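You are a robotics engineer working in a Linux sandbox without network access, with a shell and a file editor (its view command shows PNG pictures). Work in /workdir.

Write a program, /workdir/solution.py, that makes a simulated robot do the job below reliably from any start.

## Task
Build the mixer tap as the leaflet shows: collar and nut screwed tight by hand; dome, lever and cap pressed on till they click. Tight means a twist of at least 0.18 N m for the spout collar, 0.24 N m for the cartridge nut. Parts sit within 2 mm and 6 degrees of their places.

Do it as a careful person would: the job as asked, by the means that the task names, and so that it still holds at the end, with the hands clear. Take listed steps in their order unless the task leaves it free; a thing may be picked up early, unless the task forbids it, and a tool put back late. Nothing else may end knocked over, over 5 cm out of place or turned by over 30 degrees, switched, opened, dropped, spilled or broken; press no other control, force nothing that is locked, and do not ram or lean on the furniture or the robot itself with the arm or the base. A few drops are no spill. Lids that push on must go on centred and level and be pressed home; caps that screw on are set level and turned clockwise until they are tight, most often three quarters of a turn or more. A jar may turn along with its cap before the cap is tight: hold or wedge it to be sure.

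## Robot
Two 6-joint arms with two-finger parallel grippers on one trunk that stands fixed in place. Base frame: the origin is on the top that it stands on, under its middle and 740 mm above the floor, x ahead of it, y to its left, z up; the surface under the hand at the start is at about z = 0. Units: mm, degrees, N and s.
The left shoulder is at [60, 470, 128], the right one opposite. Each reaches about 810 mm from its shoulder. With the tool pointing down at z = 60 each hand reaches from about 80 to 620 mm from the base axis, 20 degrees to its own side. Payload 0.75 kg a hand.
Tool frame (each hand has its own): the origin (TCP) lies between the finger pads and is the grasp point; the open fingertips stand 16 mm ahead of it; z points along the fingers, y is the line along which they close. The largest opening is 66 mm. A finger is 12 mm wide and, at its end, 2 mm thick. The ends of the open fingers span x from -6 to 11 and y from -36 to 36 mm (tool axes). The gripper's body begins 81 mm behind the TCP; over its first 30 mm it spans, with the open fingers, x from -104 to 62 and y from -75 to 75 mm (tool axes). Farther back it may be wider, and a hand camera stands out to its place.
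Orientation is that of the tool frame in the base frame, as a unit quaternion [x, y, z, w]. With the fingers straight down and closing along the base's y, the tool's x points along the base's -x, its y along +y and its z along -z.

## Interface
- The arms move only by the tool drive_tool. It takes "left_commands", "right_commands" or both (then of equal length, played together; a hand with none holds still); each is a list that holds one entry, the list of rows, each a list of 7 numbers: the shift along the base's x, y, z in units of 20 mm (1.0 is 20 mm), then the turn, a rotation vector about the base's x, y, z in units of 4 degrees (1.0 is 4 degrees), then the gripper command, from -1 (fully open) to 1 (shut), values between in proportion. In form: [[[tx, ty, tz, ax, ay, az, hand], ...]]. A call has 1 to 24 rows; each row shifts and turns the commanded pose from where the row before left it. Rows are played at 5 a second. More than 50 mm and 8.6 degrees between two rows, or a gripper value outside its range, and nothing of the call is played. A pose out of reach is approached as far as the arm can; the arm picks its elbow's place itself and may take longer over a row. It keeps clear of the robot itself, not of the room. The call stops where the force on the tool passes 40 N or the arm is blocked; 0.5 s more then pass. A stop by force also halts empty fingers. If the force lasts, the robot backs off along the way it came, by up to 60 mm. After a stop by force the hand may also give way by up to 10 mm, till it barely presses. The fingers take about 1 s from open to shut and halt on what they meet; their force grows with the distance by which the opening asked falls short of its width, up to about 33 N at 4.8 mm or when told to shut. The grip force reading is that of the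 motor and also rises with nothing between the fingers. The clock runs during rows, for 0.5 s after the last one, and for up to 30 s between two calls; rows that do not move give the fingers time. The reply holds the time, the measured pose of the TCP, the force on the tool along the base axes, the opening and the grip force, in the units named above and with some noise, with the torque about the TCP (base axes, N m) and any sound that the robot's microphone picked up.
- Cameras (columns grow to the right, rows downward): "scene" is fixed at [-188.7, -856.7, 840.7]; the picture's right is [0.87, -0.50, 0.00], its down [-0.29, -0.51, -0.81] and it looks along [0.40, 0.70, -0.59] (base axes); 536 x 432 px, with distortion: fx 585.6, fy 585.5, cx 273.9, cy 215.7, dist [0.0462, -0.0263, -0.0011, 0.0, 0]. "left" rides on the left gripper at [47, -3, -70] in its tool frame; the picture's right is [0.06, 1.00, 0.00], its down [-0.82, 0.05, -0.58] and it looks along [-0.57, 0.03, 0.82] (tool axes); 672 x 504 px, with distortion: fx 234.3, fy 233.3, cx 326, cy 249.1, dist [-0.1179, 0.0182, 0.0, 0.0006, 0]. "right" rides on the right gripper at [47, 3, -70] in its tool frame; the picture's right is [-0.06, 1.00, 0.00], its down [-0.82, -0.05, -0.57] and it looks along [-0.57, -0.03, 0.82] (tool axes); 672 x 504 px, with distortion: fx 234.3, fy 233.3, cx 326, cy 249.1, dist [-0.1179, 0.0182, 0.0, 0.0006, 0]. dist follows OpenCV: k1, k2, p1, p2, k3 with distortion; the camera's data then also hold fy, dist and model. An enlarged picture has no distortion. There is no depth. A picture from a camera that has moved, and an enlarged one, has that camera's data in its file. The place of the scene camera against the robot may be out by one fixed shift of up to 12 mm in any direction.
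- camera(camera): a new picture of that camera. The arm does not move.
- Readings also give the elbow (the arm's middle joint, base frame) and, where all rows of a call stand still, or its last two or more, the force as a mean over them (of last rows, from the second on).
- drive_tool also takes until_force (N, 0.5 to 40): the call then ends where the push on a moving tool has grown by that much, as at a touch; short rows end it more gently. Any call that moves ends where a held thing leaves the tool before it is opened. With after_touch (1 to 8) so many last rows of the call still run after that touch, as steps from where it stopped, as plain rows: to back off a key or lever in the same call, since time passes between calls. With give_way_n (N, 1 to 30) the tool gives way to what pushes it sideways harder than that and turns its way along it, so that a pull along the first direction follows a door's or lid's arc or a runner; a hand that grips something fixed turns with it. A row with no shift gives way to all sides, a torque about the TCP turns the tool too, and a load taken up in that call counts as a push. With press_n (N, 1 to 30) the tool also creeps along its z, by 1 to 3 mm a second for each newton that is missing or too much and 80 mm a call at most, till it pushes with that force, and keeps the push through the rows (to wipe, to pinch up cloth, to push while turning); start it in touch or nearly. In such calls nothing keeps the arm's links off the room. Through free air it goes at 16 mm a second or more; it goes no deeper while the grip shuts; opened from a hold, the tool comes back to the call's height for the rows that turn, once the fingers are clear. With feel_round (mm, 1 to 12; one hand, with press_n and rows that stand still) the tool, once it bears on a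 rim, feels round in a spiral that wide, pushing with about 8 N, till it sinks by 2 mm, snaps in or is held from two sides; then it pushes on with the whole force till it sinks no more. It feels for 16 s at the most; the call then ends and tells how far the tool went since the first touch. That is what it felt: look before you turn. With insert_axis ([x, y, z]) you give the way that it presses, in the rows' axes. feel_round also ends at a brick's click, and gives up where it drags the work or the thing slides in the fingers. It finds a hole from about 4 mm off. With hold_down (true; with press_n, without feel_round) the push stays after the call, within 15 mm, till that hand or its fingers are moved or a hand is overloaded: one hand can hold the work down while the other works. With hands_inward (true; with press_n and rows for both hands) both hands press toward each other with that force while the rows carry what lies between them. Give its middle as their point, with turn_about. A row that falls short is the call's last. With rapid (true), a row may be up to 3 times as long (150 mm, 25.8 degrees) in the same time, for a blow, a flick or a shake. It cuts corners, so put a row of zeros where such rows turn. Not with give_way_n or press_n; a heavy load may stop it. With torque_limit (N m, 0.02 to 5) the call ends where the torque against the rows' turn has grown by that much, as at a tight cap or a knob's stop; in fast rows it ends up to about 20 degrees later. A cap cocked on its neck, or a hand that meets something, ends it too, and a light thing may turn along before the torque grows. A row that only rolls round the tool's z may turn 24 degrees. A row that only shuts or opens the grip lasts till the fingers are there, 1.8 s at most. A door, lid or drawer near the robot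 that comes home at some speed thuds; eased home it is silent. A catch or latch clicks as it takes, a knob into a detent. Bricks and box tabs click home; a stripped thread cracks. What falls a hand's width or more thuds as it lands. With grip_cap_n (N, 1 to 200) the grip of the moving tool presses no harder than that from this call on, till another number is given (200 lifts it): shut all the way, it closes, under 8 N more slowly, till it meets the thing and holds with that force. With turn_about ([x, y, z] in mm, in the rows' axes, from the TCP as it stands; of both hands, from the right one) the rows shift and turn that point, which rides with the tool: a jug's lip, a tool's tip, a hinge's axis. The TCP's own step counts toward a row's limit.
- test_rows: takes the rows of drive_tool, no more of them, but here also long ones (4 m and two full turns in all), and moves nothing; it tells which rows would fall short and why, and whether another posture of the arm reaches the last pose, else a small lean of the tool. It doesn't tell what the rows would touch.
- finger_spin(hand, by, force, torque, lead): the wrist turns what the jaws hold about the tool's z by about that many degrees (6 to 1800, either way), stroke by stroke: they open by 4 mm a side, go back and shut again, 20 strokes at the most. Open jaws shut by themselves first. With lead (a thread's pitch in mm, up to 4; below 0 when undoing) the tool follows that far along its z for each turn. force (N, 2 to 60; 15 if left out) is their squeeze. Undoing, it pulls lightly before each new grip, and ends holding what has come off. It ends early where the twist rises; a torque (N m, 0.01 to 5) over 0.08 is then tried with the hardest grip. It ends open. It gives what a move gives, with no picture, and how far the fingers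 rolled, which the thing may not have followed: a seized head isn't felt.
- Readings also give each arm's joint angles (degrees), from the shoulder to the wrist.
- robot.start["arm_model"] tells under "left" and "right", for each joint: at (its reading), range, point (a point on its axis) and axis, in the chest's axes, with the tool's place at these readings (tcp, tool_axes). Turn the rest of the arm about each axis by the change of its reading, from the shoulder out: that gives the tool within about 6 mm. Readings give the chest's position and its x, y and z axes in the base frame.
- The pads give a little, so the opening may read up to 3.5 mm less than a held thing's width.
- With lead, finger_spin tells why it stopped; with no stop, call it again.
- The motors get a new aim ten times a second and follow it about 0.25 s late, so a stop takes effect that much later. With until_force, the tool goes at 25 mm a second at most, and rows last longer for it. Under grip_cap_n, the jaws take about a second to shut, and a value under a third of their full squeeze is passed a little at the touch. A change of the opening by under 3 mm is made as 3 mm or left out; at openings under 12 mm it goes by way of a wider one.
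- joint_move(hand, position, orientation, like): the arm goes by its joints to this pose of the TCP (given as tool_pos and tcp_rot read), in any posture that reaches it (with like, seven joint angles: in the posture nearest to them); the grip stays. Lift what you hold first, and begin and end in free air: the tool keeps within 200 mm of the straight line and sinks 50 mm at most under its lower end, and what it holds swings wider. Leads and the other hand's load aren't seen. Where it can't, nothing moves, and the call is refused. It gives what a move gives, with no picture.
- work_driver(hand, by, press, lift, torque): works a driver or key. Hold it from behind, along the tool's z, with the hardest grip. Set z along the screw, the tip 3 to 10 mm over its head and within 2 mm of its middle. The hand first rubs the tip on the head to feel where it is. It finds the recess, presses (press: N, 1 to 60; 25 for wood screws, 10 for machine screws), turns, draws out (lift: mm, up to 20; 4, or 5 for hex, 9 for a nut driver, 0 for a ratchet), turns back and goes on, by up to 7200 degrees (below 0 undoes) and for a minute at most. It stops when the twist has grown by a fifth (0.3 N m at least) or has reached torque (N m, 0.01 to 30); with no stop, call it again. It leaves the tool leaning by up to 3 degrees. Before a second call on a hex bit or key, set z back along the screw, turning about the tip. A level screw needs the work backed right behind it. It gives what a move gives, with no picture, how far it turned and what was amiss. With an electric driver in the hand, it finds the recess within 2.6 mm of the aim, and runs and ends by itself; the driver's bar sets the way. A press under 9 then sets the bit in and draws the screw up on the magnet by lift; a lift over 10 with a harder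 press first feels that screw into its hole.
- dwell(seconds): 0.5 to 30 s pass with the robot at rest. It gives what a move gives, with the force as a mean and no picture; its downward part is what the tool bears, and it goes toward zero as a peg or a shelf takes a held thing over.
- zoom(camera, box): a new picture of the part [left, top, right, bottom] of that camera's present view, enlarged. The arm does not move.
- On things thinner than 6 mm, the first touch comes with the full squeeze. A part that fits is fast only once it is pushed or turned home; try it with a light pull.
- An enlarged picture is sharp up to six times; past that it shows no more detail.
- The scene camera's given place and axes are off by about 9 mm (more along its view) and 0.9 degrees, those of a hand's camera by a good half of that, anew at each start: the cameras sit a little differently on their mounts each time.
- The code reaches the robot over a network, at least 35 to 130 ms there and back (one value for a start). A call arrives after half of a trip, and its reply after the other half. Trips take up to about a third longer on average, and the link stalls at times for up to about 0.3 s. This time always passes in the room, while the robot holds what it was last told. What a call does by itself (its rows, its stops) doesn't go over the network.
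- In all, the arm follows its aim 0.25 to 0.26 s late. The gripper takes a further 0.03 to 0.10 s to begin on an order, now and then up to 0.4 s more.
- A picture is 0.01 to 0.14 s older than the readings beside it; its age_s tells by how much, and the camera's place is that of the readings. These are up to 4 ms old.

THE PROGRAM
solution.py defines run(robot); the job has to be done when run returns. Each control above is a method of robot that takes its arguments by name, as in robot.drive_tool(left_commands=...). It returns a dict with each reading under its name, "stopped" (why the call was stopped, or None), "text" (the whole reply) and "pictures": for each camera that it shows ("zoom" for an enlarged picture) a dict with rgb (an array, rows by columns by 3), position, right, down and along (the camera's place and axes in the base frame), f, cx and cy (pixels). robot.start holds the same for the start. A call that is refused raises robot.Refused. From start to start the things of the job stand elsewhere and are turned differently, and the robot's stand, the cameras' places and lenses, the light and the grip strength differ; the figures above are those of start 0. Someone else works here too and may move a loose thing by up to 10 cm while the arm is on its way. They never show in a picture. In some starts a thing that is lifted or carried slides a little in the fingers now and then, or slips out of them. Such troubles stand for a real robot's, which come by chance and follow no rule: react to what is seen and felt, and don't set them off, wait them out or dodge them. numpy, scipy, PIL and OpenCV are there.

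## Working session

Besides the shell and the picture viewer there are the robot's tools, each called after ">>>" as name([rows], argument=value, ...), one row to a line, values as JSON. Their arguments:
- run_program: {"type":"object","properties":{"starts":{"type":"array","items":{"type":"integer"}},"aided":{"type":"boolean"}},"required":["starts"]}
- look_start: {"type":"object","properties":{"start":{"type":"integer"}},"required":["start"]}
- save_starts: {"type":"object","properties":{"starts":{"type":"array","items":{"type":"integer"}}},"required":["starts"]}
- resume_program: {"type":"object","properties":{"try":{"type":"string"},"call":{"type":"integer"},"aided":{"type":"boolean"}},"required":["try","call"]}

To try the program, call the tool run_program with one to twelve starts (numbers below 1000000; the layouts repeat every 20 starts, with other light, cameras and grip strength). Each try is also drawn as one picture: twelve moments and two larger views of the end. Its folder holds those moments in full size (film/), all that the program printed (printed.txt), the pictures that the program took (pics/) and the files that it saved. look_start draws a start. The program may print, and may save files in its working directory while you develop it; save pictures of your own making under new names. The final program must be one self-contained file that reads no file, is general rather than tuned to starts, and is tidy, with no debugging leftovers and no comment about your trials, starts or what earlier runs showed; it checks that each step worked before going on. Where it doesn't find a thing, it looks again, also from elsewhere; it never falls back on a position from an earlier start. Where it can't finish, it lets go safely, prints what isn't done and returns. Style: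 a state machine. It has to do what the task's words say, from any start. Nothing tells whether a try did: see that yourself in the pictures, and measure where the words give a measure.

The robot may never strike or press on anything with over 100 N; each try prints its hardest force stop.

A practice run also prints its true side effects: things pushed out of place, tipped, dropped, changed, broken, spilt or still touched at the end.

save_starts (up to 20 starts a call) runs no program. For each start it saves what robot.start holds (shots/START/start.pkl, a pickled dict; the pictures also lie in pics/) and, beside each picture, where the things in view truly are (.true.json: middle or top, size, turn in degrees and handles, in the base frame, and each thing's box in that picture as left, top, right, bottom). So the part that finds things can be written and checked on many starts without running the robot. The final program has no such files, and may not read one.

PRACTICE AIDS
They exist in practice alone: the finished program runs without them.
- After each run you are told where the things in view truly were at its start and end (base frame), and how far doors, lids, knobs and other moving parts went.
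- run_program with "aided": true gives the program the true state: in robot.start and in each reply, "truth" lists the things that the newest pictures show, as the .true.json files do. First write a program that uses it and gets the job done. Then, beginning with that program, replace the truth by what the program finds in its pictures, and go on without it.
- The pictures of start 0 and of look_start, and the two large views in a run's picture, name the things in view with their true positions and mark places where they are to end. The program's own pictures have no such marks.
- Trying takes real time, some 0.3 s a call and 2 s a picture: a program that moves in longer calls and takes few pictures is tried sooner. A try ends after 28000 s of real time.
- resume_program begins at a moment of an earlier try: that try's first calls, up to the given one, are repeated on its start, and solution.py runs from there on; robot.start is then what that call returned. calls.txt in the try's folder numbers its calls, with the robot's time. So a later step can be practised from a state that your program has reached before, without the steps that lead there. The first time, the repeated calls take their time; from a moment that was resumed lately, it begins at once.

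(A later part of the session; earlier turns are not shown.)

```bash
cd /workdir && cat src/e_arm.py src/f_survey.py
```

```text
# ---------------------------------------------------------------- one arm

ROW_UNITS = np.array([20.0, 20.0, 20.0, 4.0, 4.0, 4.0])
STIFFNESS = np.array([0.75, 4.6, 4.0, 0.17, 0.65, 0.18])    # N m a degree
FRICTION = np.array([0.20, 0.70, 0.33, 0.18, 0.20, 0.15])   # degrees that a moving joint trails by
PAD = np.array([3.3, 0.0, 12.0])                            # the middle of the grip, in the tool's frame
WORK_PLACE = np.array([370.0, -30.0, 0.0])                  # in the base frame: where to look first


class Rig:
    """The robot with its newest readings, and the things round it."""

    def __init__(self, robot):
        self.robot, self.start, self.reading = robot, robot.start, robot.start
        self.parts = leaflet_parts()
        self.slab = Slab()
        self.solids = {"table": [box([-900, -900, -100], [900, 900, 0])]}
        self.arms = [Arm(self, "left"), Arm(self, "right")]

    def call(self, name, **arguments):
        try:
            reply = getattr(self.robot, name)(**arguments)
        except self.robot.Refused as refusal:
            raise Setback(f"{name} was refused: {refusal}")
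        if "left_tool_pos" in reply:
            self.reading = reply
        return reply

    def obstacles(self, skip=()):
        return [solid for name, solids in self.solids.items() if name not in skip for solid in solids]


def eased(count):
    """Shares of a way, one a row, that start and end gently."""
    return (1 - np.cos(np.linspace(0, np.pi, max(2, int(np.ceil(1.4 * count)) + 1) + 1)[1:])) / 2


class Arm:
    """Moves a hand to true poses: it knows the errors of its readings, and how its joints give."""

    def __init__(self, rig, hand):
        self.rig, self.hand, self.chain = rig, hand, Chain(rig.start, hand)
        self.given_mount = inverse(self.chain.tool(self.q)) @ camera_pose(rig.start["pictures"][hand])
        self.mount, self.offsets, self.base = self.given_mount, np.zeros(6), pose(-WORK_PLACE)
        self.sightings = []
        self.aim = None
        self.trim = np.array([0.0, -0.25, 0.3, 0.0, 0.0, 0.0])
        self.way = np.zeros(6)
        self.jaws = OPEN
        self.cargo = np.zeros((0, 3))
        self.burden = (np.zeros(3), 0.0)

    # what the arm knows of itself

    def reads(self, name):
        return np.array(self.rig.reading[f"{self.hand}_{name}"], float)

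    @property
    def other(self):
        return next(arm for arm in self.rig.arms if arm is not self)

    @property
    def q(self):
        q = self.reads("joint angles")[JOINTS]
        T, slopes = self.chain.slopes(q)
        return q + solve(slopes[:3], self.reads("tool_pos") - T[:3, 3], 3.0)

    @property
    def tool(self):
        return self.tool_at(self.q)

    @property
    def shoulder(self):
        return carry(self.base, self.chain.points[1])

    def tool_at(self, q):
        return self.base @ self.chain.tool(q + self.offsets)

    def slopes(self, q, point=np.zeros(3)):
        slopes = self.chain.slopes(q + self.offsets, point)[1]
        return np.vstack([self.base[:3, :3] @ slopes[:3], self.base[:3, :3] @ slopes[3:]])

    def posture(self, T, near=None):
        """The joint angles for a true pose; None unless the arm reaches it with ease."""
        T = inverse(self.base) @ T
        if not 220 < self.chain.stretch(T) < REACH - 2:
            return None
        if near is None:
            near = np.array([-heading(T[:3, 3] - 200 * T[:3, 2] - self.chain.points[1]), 15, 80, 0, 60, 0])
        q = self.chain.joints(T, near + self.offsets)
        if q is None:
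            return None
        q = wrap(q + [0, 0, 0, 180, -2 * q[4], 180] if q[4] < 0 else q) - self.offsets
        inside = (q > self.chain.limits[:, 0] + 6).all() and (q < self.chain.limits[:, 1] - 6).all()
        at_ease = q[4] > 18 and abs(q[3]) < 115 and self.chain.stretch(self.chain.tool(q)) < REACH + 5
        return q if inside and at_ease else None

    def calibrate(self):
        """Fits the joints' offsets, the arm's stand and the camera's mount to the slab's sightings."""
        def parts(x):
            return x[:6], moved(pose(-WORK_PLACE), x[6:12]), moved(self.given_mount, x[12:])

        def misses(x):
            offsets, base, mount = parts(x)
            errors = [base @ self.chain.tool(q + offsets) @ mount @ inverse(seen) for q, seen in self.sightings]
            return np.ravel([np.r_[carry(E, SLAB_TOP * Z) - SLAB_TOP * Z, 4 * rotvec(E[:3, :3])] for E in errors]) / 0.2

        spread = np.array([2, 2, 2, 3, 3, 3, 200, 200, 5, 0.5, 0.5, 30, 8, 8, 8, 0.5, 0.5, 0.5])
        x = descend(misses, 1 / spread, (np.inf, np.inf, 10, 4, 4))
        self.offsets, self.base, self.mount = parts(x)
        return np.median(np.abs(misses(x))) * 0.2

    def solids(self):
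        """The room that this arm takes up."""
        T, points, _ = self.chain.frames(self.q + self.offsets)
        points = carry(self.base, points)
        hand = HAND_BODY + [box([-28, -60, -81], [32, 60, -30]), box([-15, -48, -30], [22, 48, 18])]
        return ([solid.placed(self.base @ T) for solid in hand]
                + [rod(45, points[a], points[b]) for a, b in ((0, 1), (1, 2), (2, 4))])

    def outline(self, q, opening=None):
        """Points on the hand, on what it carries and on the forearm."""
        T, points, _ = self.chain.frames(q + self.offsets)
        forearm = points[2] + np.outer(np.linspace(0, 1, 6), points[4] - points[2])
        hand = np.vstack([hand_points(self.jaws if opening is None else opening), self.cargo])
        return carry(self.base, np.vstack([carry(T, hand)] + [forearm + 30 * d for d in (X, -X, Y, -Y, -Z)]))

    # moving

    def take_command(self):
        """Sets the commanded pose to a known one, in free air."""
        place, turn = self.reads("tool_pos") + 12 * Z, self.reads("tcp_rot")
        self.rig.call("joint_move", hand=self.hand, position=place.tolist(), orientation=turn.tolist(),
                      like=self.reads("joint angles").tolist())
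        self.aim = pose(place, quaternion_matrix(turn))

    def give(self, q, point, wrench):
        """How far each joint yields when a point of the tool exerts a force and a torque."""
        slopes = self.slopes(q, point)
        return (np.degrees(slopes[:3]).T @ wrench[:3] / 1000 + slopes[3:].T @ wrench[3:]) / STIFFNESS

    def command(self, q):
        """The joint angles to ask for, so that the joints come to rest at q."""
        return (q - self.chain.weight(q) / STIFFNESS + self.trim + FRICTION * self.way
                + self.give(q, self.burden[0], np.r_[0, 0, self.burden[1], 0, 0, 0]))

    def send(self, commands, rest=0, **options):
        """Plays commanded joint angles, one a row, and then rests for some rows."""
        grip, rows = 1 - 2 * self.jaws / OPEN, []
        for command in commands:
            step = gap(self.chain.tool(command), self.aim)
            pieces = int(max(size(step[:3]) / 48, size(step[3:]) / 8.4)) + 1
            rows += [[*(step / ROW_UNITS / pieces).tolist(), grip]] * pieces
            self.aim = moved(self.aim, step)
        rows += [[0.0] * 6 + [grip]] * rest
        for first in range(0, len(rows), 24):
            reply = self.rig.call("drive_tool", **{self.hand + "_commands": [rows[first:first + 24]]}, **options)
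            if reply["stopped"]:
                self.aim = pose(self.reads("tool_pos"), quaternion_matrix(self.reads("tcp_rot")))
                raise Setback(f"the {self.hand} arm stopped: {reply['stopped']}")

    def follow(self, postures, rest=2, push=None, learn=True, **options):
        """Goes through these joint angles, one a row, making up for sag and friction.

        push is a point of the tool, and for each row the force and torque that it is to exert.
        """
        start = before = self.q
        commands = []
        for k, q in enumerate(postures):
            self.way, before = np.where(np.abs(q - before) > 0.004, np.sign(q - before), self.way), q
            commands.append(self.command(q) + (self.give(q, push[0], push[1][k]) if push else 0))
        self.send(commands, rest, **options)
        if learn and not push:
            self.trim += np.clip(0.4 * (postures[-1] - self.q), -0.15, 0.15) * (np.abs(postures[-1] - start) > 0.02)

    def line(self, start, goal, step, near):
        """The joint angles along a straight way, about step mm apart; None if the arm can't keep to it."""
        way, postures = gap(goal, start), []
        for share in eased(max(size(way[:3]), 4 * size(way[3:])) / step):
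            near = self.posture(moved(start, share * way), near)
            if near is None:
                return None
            postures.append(near)
        return postures

    def glide(self, goal, step=8.0, **how):
        postures = self.line(self.tool, goal, step, self.q)
        if postures is None:
            raise Setback(f"the {self.hand} arm can't reach along its way")
        self.follow(postures, **how)

    def _lifted(self, q, height):
        """A posture this much higher, drawn in toward the shoulder as far as needed."""
        T = raised(self.tool_at(q), height)
        inward = unit((self.shoulder - T[:3, 3]) * [1, 1, 0])
        postures = (self.posture(shifted(T, back * inward), q) for back in range(0, int(height) + 1, 15))
        return next((found for found in postures if found is not None), None)

    def _leg(self, a, b, step):
        way = gap(self.tool_at(b), self.tool_at(a))
        length = max(size(way[:3]), 5 * size(way[3:]), 4 * np.abs(b - a).max())
        return [a + share * (b - a) for share in eased(length / step)]

    def route(self, goal, skip=(), margin=14.0):
        """The corners of a way to a posture that keeps clear of everything; None if there is none."""
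        solids, start = self.rig.obstacles(skip) + self.other.solids(), self.q
        tight = [np.array([min(margin, solid.distance(self.outline(q)).min() - 2) for solid in solids])
                 for q in (start, goal)]

        def is_clear(a, b):
            for q in self._leg(a, b, 14):
                near = [size(self.tool_at(q)[:3, 3] - self.tool_at(end)[:3, 3]) / 5 for end in (start, goal)]
                points, needs = self.outline(q), np.minimum(np.minimum(tight[0] + near[0], tight[1] + near[1]), margin)
                if any(solid.distance(points).min() < need for solid, need in zip(solids, needs)):
                    return False
            return True

        heights = [self.tool_at(q)[2, 3] for q in (start, goal)]
        for level in (-np.inf, max(heights), 130, 180, 230, 280, 330):
            corners = [self._lifted(q, level - z) if level > z + 5 else q for q, z in zip((start, goal), heights)]
            if all(corner is not None for corner in corners):
                corners = [start, *corners, goal]
                legs = [(a, b) for a, b in zip(corners, corners[1:]) if a is not b]
                if all(is_clear(a, b) for a, b in legs):
                    return legs
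        return None

    def travel(self, goal, skip=(), step=34.0, rest=2):
        legs = self.route(goal, skip)
        if legs is None:
            raise Setback(f"the {self.hand} arm finds no free way")
        self.follow([q for a, b in legs for q in self._leg(a, b, step)], rest, learn=False)

    def settle(self, goal, point=PAD, within=0.8, height=2.0, tries=5):
        """Nudges a point of the tool onto its place, moving as few of the sticky joints as it can."""
        weights = np.array([1, 1, within / height, within, within, within / 1.5])
        for _ in range(tries):
            q, now = self.q, self.tool
            miss = np.r_[carry(goal, point) - carry(now, point), gap(goal, now)[3:]] * weights
            if size(miss[:2]) < within and size(miss[2:]) < within:
                return True
            slopes, free = self.slopes(q, point) * weights[:, None], np.ones(6)
            for joint in (5, 3, 4, 2, 1, 0):
                free[joint] = 0
                free[joint] = size(slopes @ solve(slopes * free, miss, 0.05) - miss) > 0.65 * within
            step = solve(slopes * free, miss, 0.05)
            self.follow([q + step / 2, q + step], rest=4)
        return False

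    def set_jaws(self, opening, rest=7, **options):
        self.jaws = opening
        self.send([], rest, **options)

    # seeing

    def _view(self, picture):
        q = self.chain.joints(camera_pose(picture) @ inverse(self.given_mount), self.q)
        view = View(picture, self.tool_at(q) @ self.mount)
        view.q, view.arm = q, self
        view.free = clear_of_fingers(view, self.tool_at(q), float(self.reads("opening")), 1.0)
        return view

    def picture(self):
        return self._view(self.rig.call("camera", camera=self.hand)["pictures"][self.hand])

    def close_up(self, points):
        """An enlarged picture of these points."""
        lens = View(self.rig.start["pictures"][self.hand], self.tool @ self.mount)
        pixels, full = lens.pixels(points), np.array(lens.grey.shape[::-1])
        extent = full * np.clip(((pixels.max(0) - pixels.min(0)) / full).max(), 1 / 6, 1)
        corner = np.clip((pixels.max(0) + pixels.min(0) - extent) / 2, 0, full - extent)
        frame = np.r_[corner, corner + extent].astype(int).tolist()
        return self._view(self.rig.call("zoom", camera=self.hand, box=frame)["pictures"]["zoom"])

    def facing(self, target, distance, yaw, lean, roll=0.0, aside=12.0):
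        """The tool's pose that has a target in clear view, just past the fingertips."""
        R = hand_axes(yaw, lean) @ rot(roll * Z)
        return pose(target - R @ (self.mount[:3, 3] + distance * rot(-aside * Y) @ Z), R)


# ---------------------------------------------------------------- finding the tap and calibrating on it

SURVEY = [(0, 30, 0, 330), (45, 40, 25, 300), (-35, 45, -20, 290),
          (-45, 10, 30, 260), (10, 5, -35, 290), (55, 12, -10, 250)]    # yaw, lean, roll, distance


def bearing(arm, place):
    return heading(place - arm.shoulder)


def rest_posture(arm):
    """Up near the shoulder, out of the other arm's way."""
    yaw = 0.55 * bearing(arm, np.zeros(3))
    return arm.posture(pose(arm.shoulder * [1, 1, 0] + 270 * along(yaw) + 250 * Z, hand_axes(yaw, 10)))


def park(arm):
    goal = rest_posture(arm)
    if np.abs(goal - arm.q).max() > 8:
        arm.travel(goal, rest=0)


def survey_views(arm, target):
    """Pictures of a place from well above it, with the wrist turned this way and that."""
    views, inward = [], -np.sign(bearing(arm, target))
    for yaw, lean, roll, distance in SURVEY:
        for ease in range(0, 30, 5):
            T = arm.facing(target, distance, bearing(arm, target) + inward * yaw * (1 - ease / 60), lean + ease, roll)
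            q = arm.posture(raised(T, max(0, 215 - T[2, 3])))
            if q is not None and arm.route(q) is not None:
                arm.travel(q, rest=5)
                views.append(arm.picture())
                break
    return views


def survey(rig):
    """Finds the tap, and learns where each hand and its camera truly are."""
    rig.solids["unseen"] = [box([-200, -450, 0], [200, 450, 110]), box([-120, -150, 0], [120, 150, 175]),
                            box([210, -450, 0], [600, 450, 290])]
    views = []
    for arm in rig.arms:
        arm.take_command()
    for target in ([0, 0, SLAB_TOP], [-60, 110, SLAB_TOP], [-60, -110, SLAB_TOP]):
        for arm in rig.arms:
            park(arm.other)
            views += survey_views(arm, np.array(target))
        if calibrate_on_slab(rig, views):
            del rig.solids["unseen"]
            rig.solids["board"] = [box([*-BOARD_HALF, 0], [*BOARD_HALF, BOARD_TOP])]
            rig.solids["slab"] = [box([*-SLAB_HALF, 0], [*SLAB_HALF, SLAB_TOP])]
            rig.solids["column"] = [drum(26, SLAB_TOP, 90), drum(22.5, 90, COLUMN_TOP)]
            return views
    raise Setback("the tap body was not found")


def calibrate_on_slab(rig, views):
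    for arm in rig.arms:
        own = [view for view in views if view.arm is arm]
        lit = blur(np.sort([view.grey for view in own], 0)[-2], 1) > 75 if len(own) > 1 else False
        for view in own:
            view.T = arm.tool_at(view.q) @ arm.mount
            view.free = cv2.erode(np.uint8(lit), np.ones((7, 7)), borderValue=0)
    if not rig.slab.learn(views):
        return False
    for arm in rig.arms:
        for _ in range(2):
            own = [view for view in views if view.arm is arm]
            arm.sightings = [(view.q, view.T) for view in own if rig.slab.locate(view, 24) is not None]
            if len(arm.sightings) < 2 or arm.calibrate() > 0.5:
                return False
            for view in own:
                view.T = arm.tool_at(view.q) @ arm.mount
                view.free = clear_of_fingers(view, arm.tool_at(view.q), OPEN, 1.0)
    return all(len(arm.sightings) >= 5 for arm in rig.arms)
```

```bash
cd /workdir && cat src/g_shape.py src/h_parts.py src/j_handle.py src/z_dev.py
```

```text
# ---------------------------------------------------------------- fitting a part's edges to pictures

class Shape:
    """The edges of a part: a turned body (its section as radius, height) and rods or bars on it."""

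    def __init__(self, section, extras=(), skip=()):
        self.section, self.extras = np.array(section, float), list(extras)
        runs = np.roll(self.section, -1, 0) - self.section
        bends = np.array([between(np.r_[a, 0], np.r_[b, 0]) for a, b in zip(np.roll(runs, 1, 0), runs)])
        self.circles = [(r, z) for (r, z), bend in zip(self.section, bends) if bend > 30 and r > 1 and (r, z) not in skip]
        self.walls = [(a + share * run, unit([run[1], -run[0]])) for a, run in zip(self.section, runs) if run[1] > 0
                      for share in (np.arange(int(size(run) / 2.5) + 1) + 0.5) / (int(size(run) / 2.5) + 1)]
        self.radius, self.low, self.high = self.section[:, 0].max(), self.section[:, 1].min(), self.section[:, 1].max()
        body = np.zeros((int(10 * (self.high - self.low)) + 21, int(10 * self.radius) + 21), np.uint8)
        outline = np.round((self.section - [0, self.low]) * 10 + 10).astype(np.int32)
        self.body = cv2.erode(cv2.fillPoly(body, [outline], 1), np.ones((3, 3)))
        self.solids = [drum(self.radius, self.low, self.high)] + self.extras
        self.skin = np.vstack([solid.skin(10.0) for solid in self.solids])
        self.middle = (self.skin.min(0) + self.skin.max(0)) / 2

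    def contains(self, points):
        row = np.clip((points[..., 2] - self.low) * 10 + 10.5, 0, self.body.shape[0] - 1).astype(int)
        column = np.clip(np.hypot(points[..., 0], points[..., 1]) * 10 + 10.5, 12, self.body.shape[1] - 1).astype(int)
        return np.any([self.body[row, column] > 0] + [extra.distance(points) < -0.3 for extra in self.extras], 0)

    def edges(self, eye):
        """Points on the edges that show from an eye in the part's own frame, and their normals."""
        points, runs = [], []
        for r, z in self.circles:
            angles = np.radians(np.linspace(0, 360, int(2 * r) + 8, endpoint=False))
            points.append(np.c_[r * np.cos(angles), r * np.sin(angles), np.full_like(angles, z)])
            runs.append(np.c_[-np.sin(angles), np.cos(angles), 0 * angles])
        for (r, z), (out, up) in self.walls:
            cosine = (r - up * (eye[2] - z) / out) / (size(eye[:2]) + 1e-9)
            for angle in np.degrees(np.arccos(cosine)) * np.array([-1, 1]) if abs(cosine) < 1 else ():
                way = along(heading(eye) + angle)
                points.append([r * way + z * Z])
                runs.append([np.cross(out * way + up * Z, eye - r * way - z * Z)])
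        for extra in self.extras:
            for a, b in extra.lines(eye):
                shares = np.linspace(0.04, 0.96, int(size(b - a) / 3) + 2)
                points.append(a + np.outer(shares, b - a))
                runs.append(np.tile(b - a, (len(shares), 1)))
        points, runs = np.vstack(points), np.vstack(runs)
        rays = unit(eye - points)
        shown = ~self.contains(points[:, None] + rays[:, None] * np.geomspace(0.4, 90, 44)[:, None]).any(1)
        return points[shown], unit(np.cross(runs, rays))[shown]


def visible_edges(shape, T, view, screens):
    """The part's edges that neither the fingers nor other solids hide from a view."""
    points, normals = shape.edges(carry(inverse(T), view.eye))
    points, normals = carry(T, points), normals @ T[:3, :3].T
    shown = view.shows(view.pixels(points))
    if screens:
        samples = points[:, None] + unit(view.eye - points)[:, None] * np.geomspace(2, 120, 24)[:, None]
        for solid in screens:
            shown &= solid.distance(samples).min(1) > 0
    return points[shown], normals[shown]


def edge_strength(view, points, normals, offsets):
    """How sharp an edge the picture has at each offset along the normals, from 0 to 1."""
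    runs = unit(np.cross(normals, view.eye - points))
    pixel = size(view.eye - points.mean(0)) / view.f[0]
    step = offsets[1] - offsets[0]
    extra = int(np.ceil(4 * pixel / step)) + 1
    line = points[:, None] + normals[:, None] * (offsets[0] + step * np.arange(-extra, len(offsets) + extra))[:, None]
    colours = sum(view.read(view.tones, view.pixels(line + runs[:, None] * s)) for s in (-0.8, -0.27, 0.27, 0.8)) / 4
    fine, broad = (gaussian_filter1d(colours, max(0.5, width * pixel / step), 1, order=1) for width in (0.7, 2.0))
    sharp = np.maximum(np.linalg.norm(fine, axis=-1) - np.linalg.norm(broad, axis=-1), 0)[:, extra:-extra] * pixel / step
    return sharp / (sharp + 0.012)


class Evidence:
    """The edges that pictures have near those of a part in a supposed pose."""

    def __init__(self, shape, views, T, span, screens):
        self.step = max(0.08, span / 50)
        self.offsets = np.arange(-span, span, self.step)
        found = [(view, *visible_edges(shape, T, view, screens)) for view in views]
        found = [(points, normals, edge_strength(view, points, normals, self.offsets))
                 for view, points, normals in found if len(points) > 5]
        self.count = sum(len(points) for points, _, _ in found)
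        if found:
            points, normals, self.strength = (np.vstack(column) for column in zip(*found))
            self.slopes = np.c_[normals, np.radians(np.cross(points - T[:3, 3], normals))]

    def _look_up(self, table, steps):
        cells = np.round((steps @ self.slopes.T - self.offsets[0]) / self.step).astype(int)
        return table[np.arange(self.count), np.clip(cells, 0, len(self.offsets) - 1)]

    def draw_in(self, steps, widths, before, spread):
        """Lets each of many small changes of the pose settle on the nearest edges."""
        squares = (self.slopes[:, :, None] * self.slopes[:, None]).reshape(-1, 36)
        for width in widths:
            mass, moment = (gaussian_filter1d(self.strength * factor, width / self.step, 1, mode="constant") * 2.5 * width
                            for factor in (1, self.offsets))
            aims, weights = moment / (mass + 1e-9), mass / (mass + 0.08) / (3 * width) ** 2
            for _ in range(3):
                weight = self._look_up(weights, steps)
                pull = (weight * self._look_up(aims, steps)) @ self.slopes - before / spread ** 2
                steps = np.linalg.solve((weight @ squares).reshape(-1, 6, 6) + np.diag(spread ** -2), pull[..., None])[..., 0]
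        return steps

    def scores(self, steps):
        near = maximum_filter1d(self.strength, 2 * round(0.3 / self.step) + 1, 1)
        return self._look_up(near, steps).mean(1) - near.mean() / 2


class Fit:
    """The pose near a guess at which a part's edges agree best with the pictures.

    spread tells how far off the guess may be along each axis (mm) and about it (degrees).
    """

    def __init__(self, shape, views, guess, spread=(2, 2, 2, 3, 3, 3), screens=()):
        self.T, self.score, self.count = guess, 0.0, 0
        spread = np.array(spread, float)
        reach = spread[:3].max() + np.radians(spread[3:].max()) * shape.radius / 2
        evidence = Evidence(shape, views, guess, 2.5 * reach + 1.5, screens)
        if not evidence.count:
            return
        chance, steps, best = np.random.default_rng(0), np.zeros((1, 6)), -np.inf
        for scatter, width in ((1.1, max(0.6, reach / 4)), (0.7, 0.7), (0.6, 0.5), (0.4, 0.5)):
            tries = steps[chance.integers(len(steps), size=160)] + chance.normal(size=(160, 6)) * spread * scatter
            steps = evidence.draw_in(np.vstack([steps, tries]), np.geomspace(width, 0.35, 3), np.zeros(6), 2 * spread)
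            merits, kept = evidence.scores(steps) - 0.004 * np.square(steps / spread).sum(1), []
            for _ in range(6):
                kept.append(steps[merits.argmax()])
                merits[np.abs((steps - kept[-1]) @ evidence.slopes.T).mean(1) < 0.3] = -np.inf
            steps = np.array(kept)
        for total in steps[:3]:
            T = moved(guess, total)
            for widths in ((0.6, 0.45, 0.35), (0.3, 0.25)):
                close = Evidence(shape, views, T, 3.0, screens)
                if not close.count:
                    break
                step = close.draw_in(np.zeros((1, 6)), widths, total, 2 * spread)
                T, total, score = moved(T, step[0]), total + step[0], float(close.scores(step)[0])
            else:
                merit = score - 0.004 * np.square(total / spread).sum()
                if merit > best:
                    self.T, self.score, self.count, best = T, score, close.count, merit


# ---------------------------------------------------------------- the parts

def tube(inner, outer, bottom, top, chamfer):
    return [(inner + chamfer, bottom), (outer, bottom), (outer, top - chamfer), (outer - chamfer, top),
            (inner + chamfer, top), (inner, top - chamfer), (inner, bottom + chamfer)]


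COLUMN = Shape([(0, 116), (0, 50), (29, 50), (29, 54), (26, 54), (26, 90), (22, 90), (22, 161.8), (20.8, 163),
                (19.2, 163), (18, 161.8), (18, 116)])
RING = Shape(tube(22.4, 26, 0, 5, 0.8))
SPOUT = Shape(tube(22.4, 26, 0, 48, 1.0),
              [rod(10.3, [-26, 0, 21], [-148, 0, 65.5]), drum(13, 42, 82).placed(pose(-160 * X))])
COLLAR = Shape(tube(22.4, 26.1, 0, 14, 0.9))
CARTRIDGE = Shape([(0, 4.7), (17.5, 4.7), (17.5, 39), (12, 39), (12, 63.4), (0, 63.4)],
                  [box([-4.3, -4.3, 63.4], [4.3, 4.3, 87])])
NUT = Shape([(12.4, 0), (17.4, 0), (17.4, 11.3), (20.6, 11.3), (20.6, 21.2), (19.8, 22), (13.4, 22), (12.4, 21)])
DOME = Shape([(23.3, 0), (26, 0), (26, 12), (25.7, 14.1), (24.9, 16), (23.7, 17.7), (22, 18.9), (20.1, 19.7), (18, 20),
              (13.6, 20), (13.6, 17.4), (23.3, 17.4)])
LEVER = Shape([(0, 0), (19, 0), (19, 24.5), (17, 26.5), (4.8, 26.5), (3.8, 25.5), (3.8, 20), (0, 20)],
              [Solid(pose([-58.4, 0, 29], rot(12 * Y)), [44, 7.9, 3], False)])
CAP = Shape([(0, 0), (9.5, 0), (9.5, 7.9), (8, 9.4), (0, 9.4)])


class Part:
    """A part, with what the leaflet says of it and where it is believed to be.

    seat and entry are the heights of its own origin when it is home and when it first meets the tap;
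    grip is the height on it where the pads go, and turn its angle when home (None if that is free).
    """

    def __init__(self, name, shape, seat, entry, grip, width, turn=None, lift=20.0):
        self.name, self.shape, self.seat, self.entry = name, shape, seat, entry
        self.grip, self.width, self.turn, self.lift = grip, width, turn, lift
        self.T = None

    def solids(self):
        return [solid.placed(self.T) for solid in self.shape.solids]

    def at(self, height, turn=0.0):
        """Its pose on the tap's axis."""
        return pose(height * Z, rot((turn if self.turn is None else self.turn) * Z))


def leaflet_parts():
    return [Part("lower slide ring", RING, 90, 163, 2.5, 52),
            Part("spout", SPOUT, 95, 163, 42, 52, turn=0, lift=62),
            Part("upper slide ring", RING, 143, 163, 2.5, 52),
            Part("collar", COLLAR, 148, 163, 9.5, 52),
            Part("cartridge", CARTRIDGE, 113, 163, 60, 24, turn=-90),
            Part("nut", NUT, 152, 200, 17.5, 41),
            Part("dome", DOME, 162, 183, 9.5, 52),
            Part("lever", LEVER, 183, 200, 14, 38, turn=0, lift=35),
            Part("cap", CAP, 209.5, 214.5, 6.5, 19)]


# ---------------------------------------------------------------- taking and setting parts

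def grasp_pose(part, T, yaw, lean):
    """The tool's pose that holds a part standing at T."""
    R = upright_to(T[:3, 2]) @ hand_axes(yaw, lean)
    return pose(carry(T, part.grip * Z) - R @ PAD, R)


def strain(arm, q):
    """How awkward a posture is."""
    stretch = arm.chain.stretch(arm.chain.tool(q))
    return (q[3] / 60) ** 2 + (max(0, 50 - q[4]) / 20) ** 2 + (max(0, stretch - 540) / 30) ** 2


def cost_at(arm, T, opening, solids, least):
    """The strain of holding the tool there, and of being near things; infinite if it won't do."""
    q = arm.posture(T)
    if q is None:
        return np.inf
    room = clearance(carry(T, hand_points(opening)), solids)
    return strain(arm, q) + (max(0, least + 5 - room) / 4) ** 2 if room > least else np.inf


def setting_turn(arm, part, held):
    """The cost and the best angle for setting a part that is held so in the tool."""
    solids = arm.rig.solids["slab"] + [drum(min(18, part.width / 2 - 6), SLAB_TOP, COLUMN_TOP)]
    inward = bearing(arm, np.zeros(3)) - heading((inverse(held))[:3, 1]) + 90
    turns = [part.turn] if part.turn is not None else inward + np.arange(-45, 46, 15)
    return min((sum(cost_at(arm, part.at(height, turn) @ inverse(held), part.width, solids, 2)
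                    for height in (part.entry + 12, part.seat + 5)) / 2, turn) for turn in turns)


def plan_grasp(rig, part, arms=None, leans=range(15, 56, 5), yaws=range(-90, 91, 15)):
    """The arm and the tool's pose to take a part with, so that it can also be set on the tap."""
    around = rig.obstacles([part.name, part.name + " stand"]) + part.solids()[1:]
    plans = []
    for arm in arms or rig.arms:
        for lean in leans:
            for yaw in bearing(arm, part.T[:3, 3]) + np.array(yaws):
                T = grasp_pose(part, part.T, yaw, lean)
                cost = (lean / 35) ** 2 + cost_at(arm, T, min(OPEN, part.width + 16), around, 1)
                if cost < np.inf and arm.posture(raised(T, part.lift + 15)) is not None:
                    plans.append((cost, arm, T))
    plans = sorted(plans, key=lambda plan: plan[0])
    best = (np.inf, None, None)
    for cost, arm, T in plans:
        if cost < best[0]:
            cost += setting_turn(arm, part, inverse(T) @ part.T)[0]
            best = min(best, (cost, arm, T), key=lambda plan: plan[0])
    return best[1:]


def viewpoint(arm, target, distance, yaws=(0, -30, 30, -60, 60), leans=(10, 20, 30, 40, 50)):
    """A posture from which this hand's camera has the target in clear view; None if there is none."""
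    solids = arm.rig.obstacles() + arm.other.solids()
    options = []
    for lean in leans:
        for yaw in yaws:
            for farther in (0, 50, 100):
                T = arm.facing(target, distance + farther, bearing(arm, target) + yaw, lean)
                q = arm.posture(T)
                if q is not None and clearance(arm.outline(q), solids) > 20:
                    options.append((strain(arm, q) / 3 + abs(lean - leans[0]) / 15 + abs(yaw - yaws[0]) / 30 + farther / 40, q))
                    break
    return next((q for _, q in sorted(options, key=lambda option: option[0])[:6] if arm.route(q)), None)


def frame_for(shape, T, margin):
    return (carry(T, shape.skin)[::3, None] + margin * np.vstack([np.eye(3), -np.eye(3)])).reshape(-1, 3)


# ================================================================ development only
import pickle, time, traceback
np.set_printoptions(precision=2, suppress=True, linewidth=170)
LOG = open('log.txt', 'w')
def say(*a):
    print(*a, file=LOG, flush=True)
class Rec:
    def __init__(s, robot):
        s._r = robot; s.start = robot.start; s.Refused = robot.Refused; s.log = [('start', {}, s._lite(robot.start))]; s.notes = []
    def _lite(s, r):
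        r = dict(r); r['pictures'] = {k: {a: b for a, b in p.items() if a != 'rgb'} for k, p in r.get('pictures', {}).items()}; return r
    def __getattr__(s, n):
        def f(**kw):
            r = getattr(s._r, n)(**kw); s.log.append((n, kw, s._lite(r)))
            t = [l for l in r['text'].split('\n') if l and not l.startswith(('left', 'right', 'chest', 'time_s', 'taken', 'truth'))]
            if t and n not in ('camera', 'zoom'): say('   #', len(s.log) - 1, n, ' | '.join(t)[:300])
            return r
        return f
    def dump(s): pickle.dump(s.log, open('log.pkl', 'wb')); pickle.dump(s.notes, open('notes.pkl', 'wb'))
VIEWS = []
_old_view = Arm._view
def _new_view(self, picture):
    v = _old_view(self, picture); VIEWS.append((len(self.rig.robot.log) - 1, v, self.tool_at(v.q), float(self.reads('opening')))); return v
Arm._view = _new_view
def dump_views(rig):
    pickle.dump(dict(views={i: dict(T=v.T, q=v.q, hand=v.arm.hand, tool=v.T @ inverse(v.arm.mount), opening=o) for i, v, T, o in VIEWS},
                     arms={a.hand: dict(offsets=a.offsets, base=a.base, mount=a.mount, sightings=a.sightings, trim=a.trim) for a in rig.arms},
                     slab=(rig.slab.image, rig.slab.known)), open('state.pkl', 'wb'))
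def truth(rig, name):
    for n, kw, r in rig.robot.log[::-1]:
        t = [t for t in r.get('truth') or [] if t['name'] == name]
        if t: return t
def origin(rig):
    return np.array([*[t for t in rig.robot.start['truth'] if t['name'] == 'tap body'][0]['centre'][:2], 0.])
def run(robot):
    robot = Rec(robot); rig = Rig(robot)
    try: main(rig)
    except Exception: print(traceback.format_exc()[-900:]); say(traceback.format_exc())
    finally: robot.dump(); dump_views(rig)
import os, collections
TIMES = collections.Counter()
_old_call = Rig.call
def _new_call(self, name, **kw):
    t = time.time()
    try: return _old_call(self, name, **kw)
    finally: TIMES[name] += time.time() - t; TIMES['n_' + name] += 1
Rig.call = _new_call
RESUME = None
def checkpoint(rig, name):
    n = len(rig.robot.log) - 1 + (rig.calls0 if hasattr(rig, 'calls0') else 0)
    d = dict(n=n, start={k: v for k, v in rig.start.items()}, slab=(rig.slab.image, rig.slab.known),
             solids={k: [(s.T, s.half, s.is_round) for s in v] for k, v in rig.solids.items()},
             arms=[{k: v for k, v in a.__dict__.items() if k not in ('rig', 'chain')} for a in rig.arms],
             parts=[{k: v for k, v in p.__dict__.items() if k in ('T',)} for p in rig.parts], extra=getattr(rig, 'extra', None), reading=rig.robot._lite(rig.reading))
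    pickle.dump(d, open(f'ck_{name}.pkl', 'wb')); say('CHECKPOINT', name, 'call', n, 'time', rig.reading['time_s'], 'real', round(time.time() - T0))
def restore(robot, path):
    d = pickle.load(open(path, 'rb')); now = robot.start; robot.start = d['start']; rig = Rig(robot); rig.calls0 = d['n']
    rig.reading = now if 'left_tool_pos' in now else d['reading']
    rig.slab.image, rig.slab.known = d['slab']; rig.solids = {k: [Solid(*s) for s in v] for k, v in d['solids'].items()}
    for a, s in zip(rig.arms, d['arms']): a.__dict__.update(s)
    for p, s in zip(rig.parts, d['parts']): p.__dict__.update(s)
    rig.extra = d['extra']
    return rig
def origin(rig):
    return np.array([*[t for t in rig.start['truth'] if t['name'] == 'tap body'][0]['centre'][:2], 0.])
T0 = time.time()
def run(robot):
    robot = Rec(robot); rig = restore(robot, RESUME) if RESUME else Rig(robot)
    try: main(rig)
    except Exception: print(traceback.format_exc()[-600:]); say(traceback.format_exc())
    finally: robot.dump(); dump_views(rig); say('real', round(time.time() - T0), 'cpu', round(time.process_time()), {k: round(v) for k, v in TIMES.items()})
```

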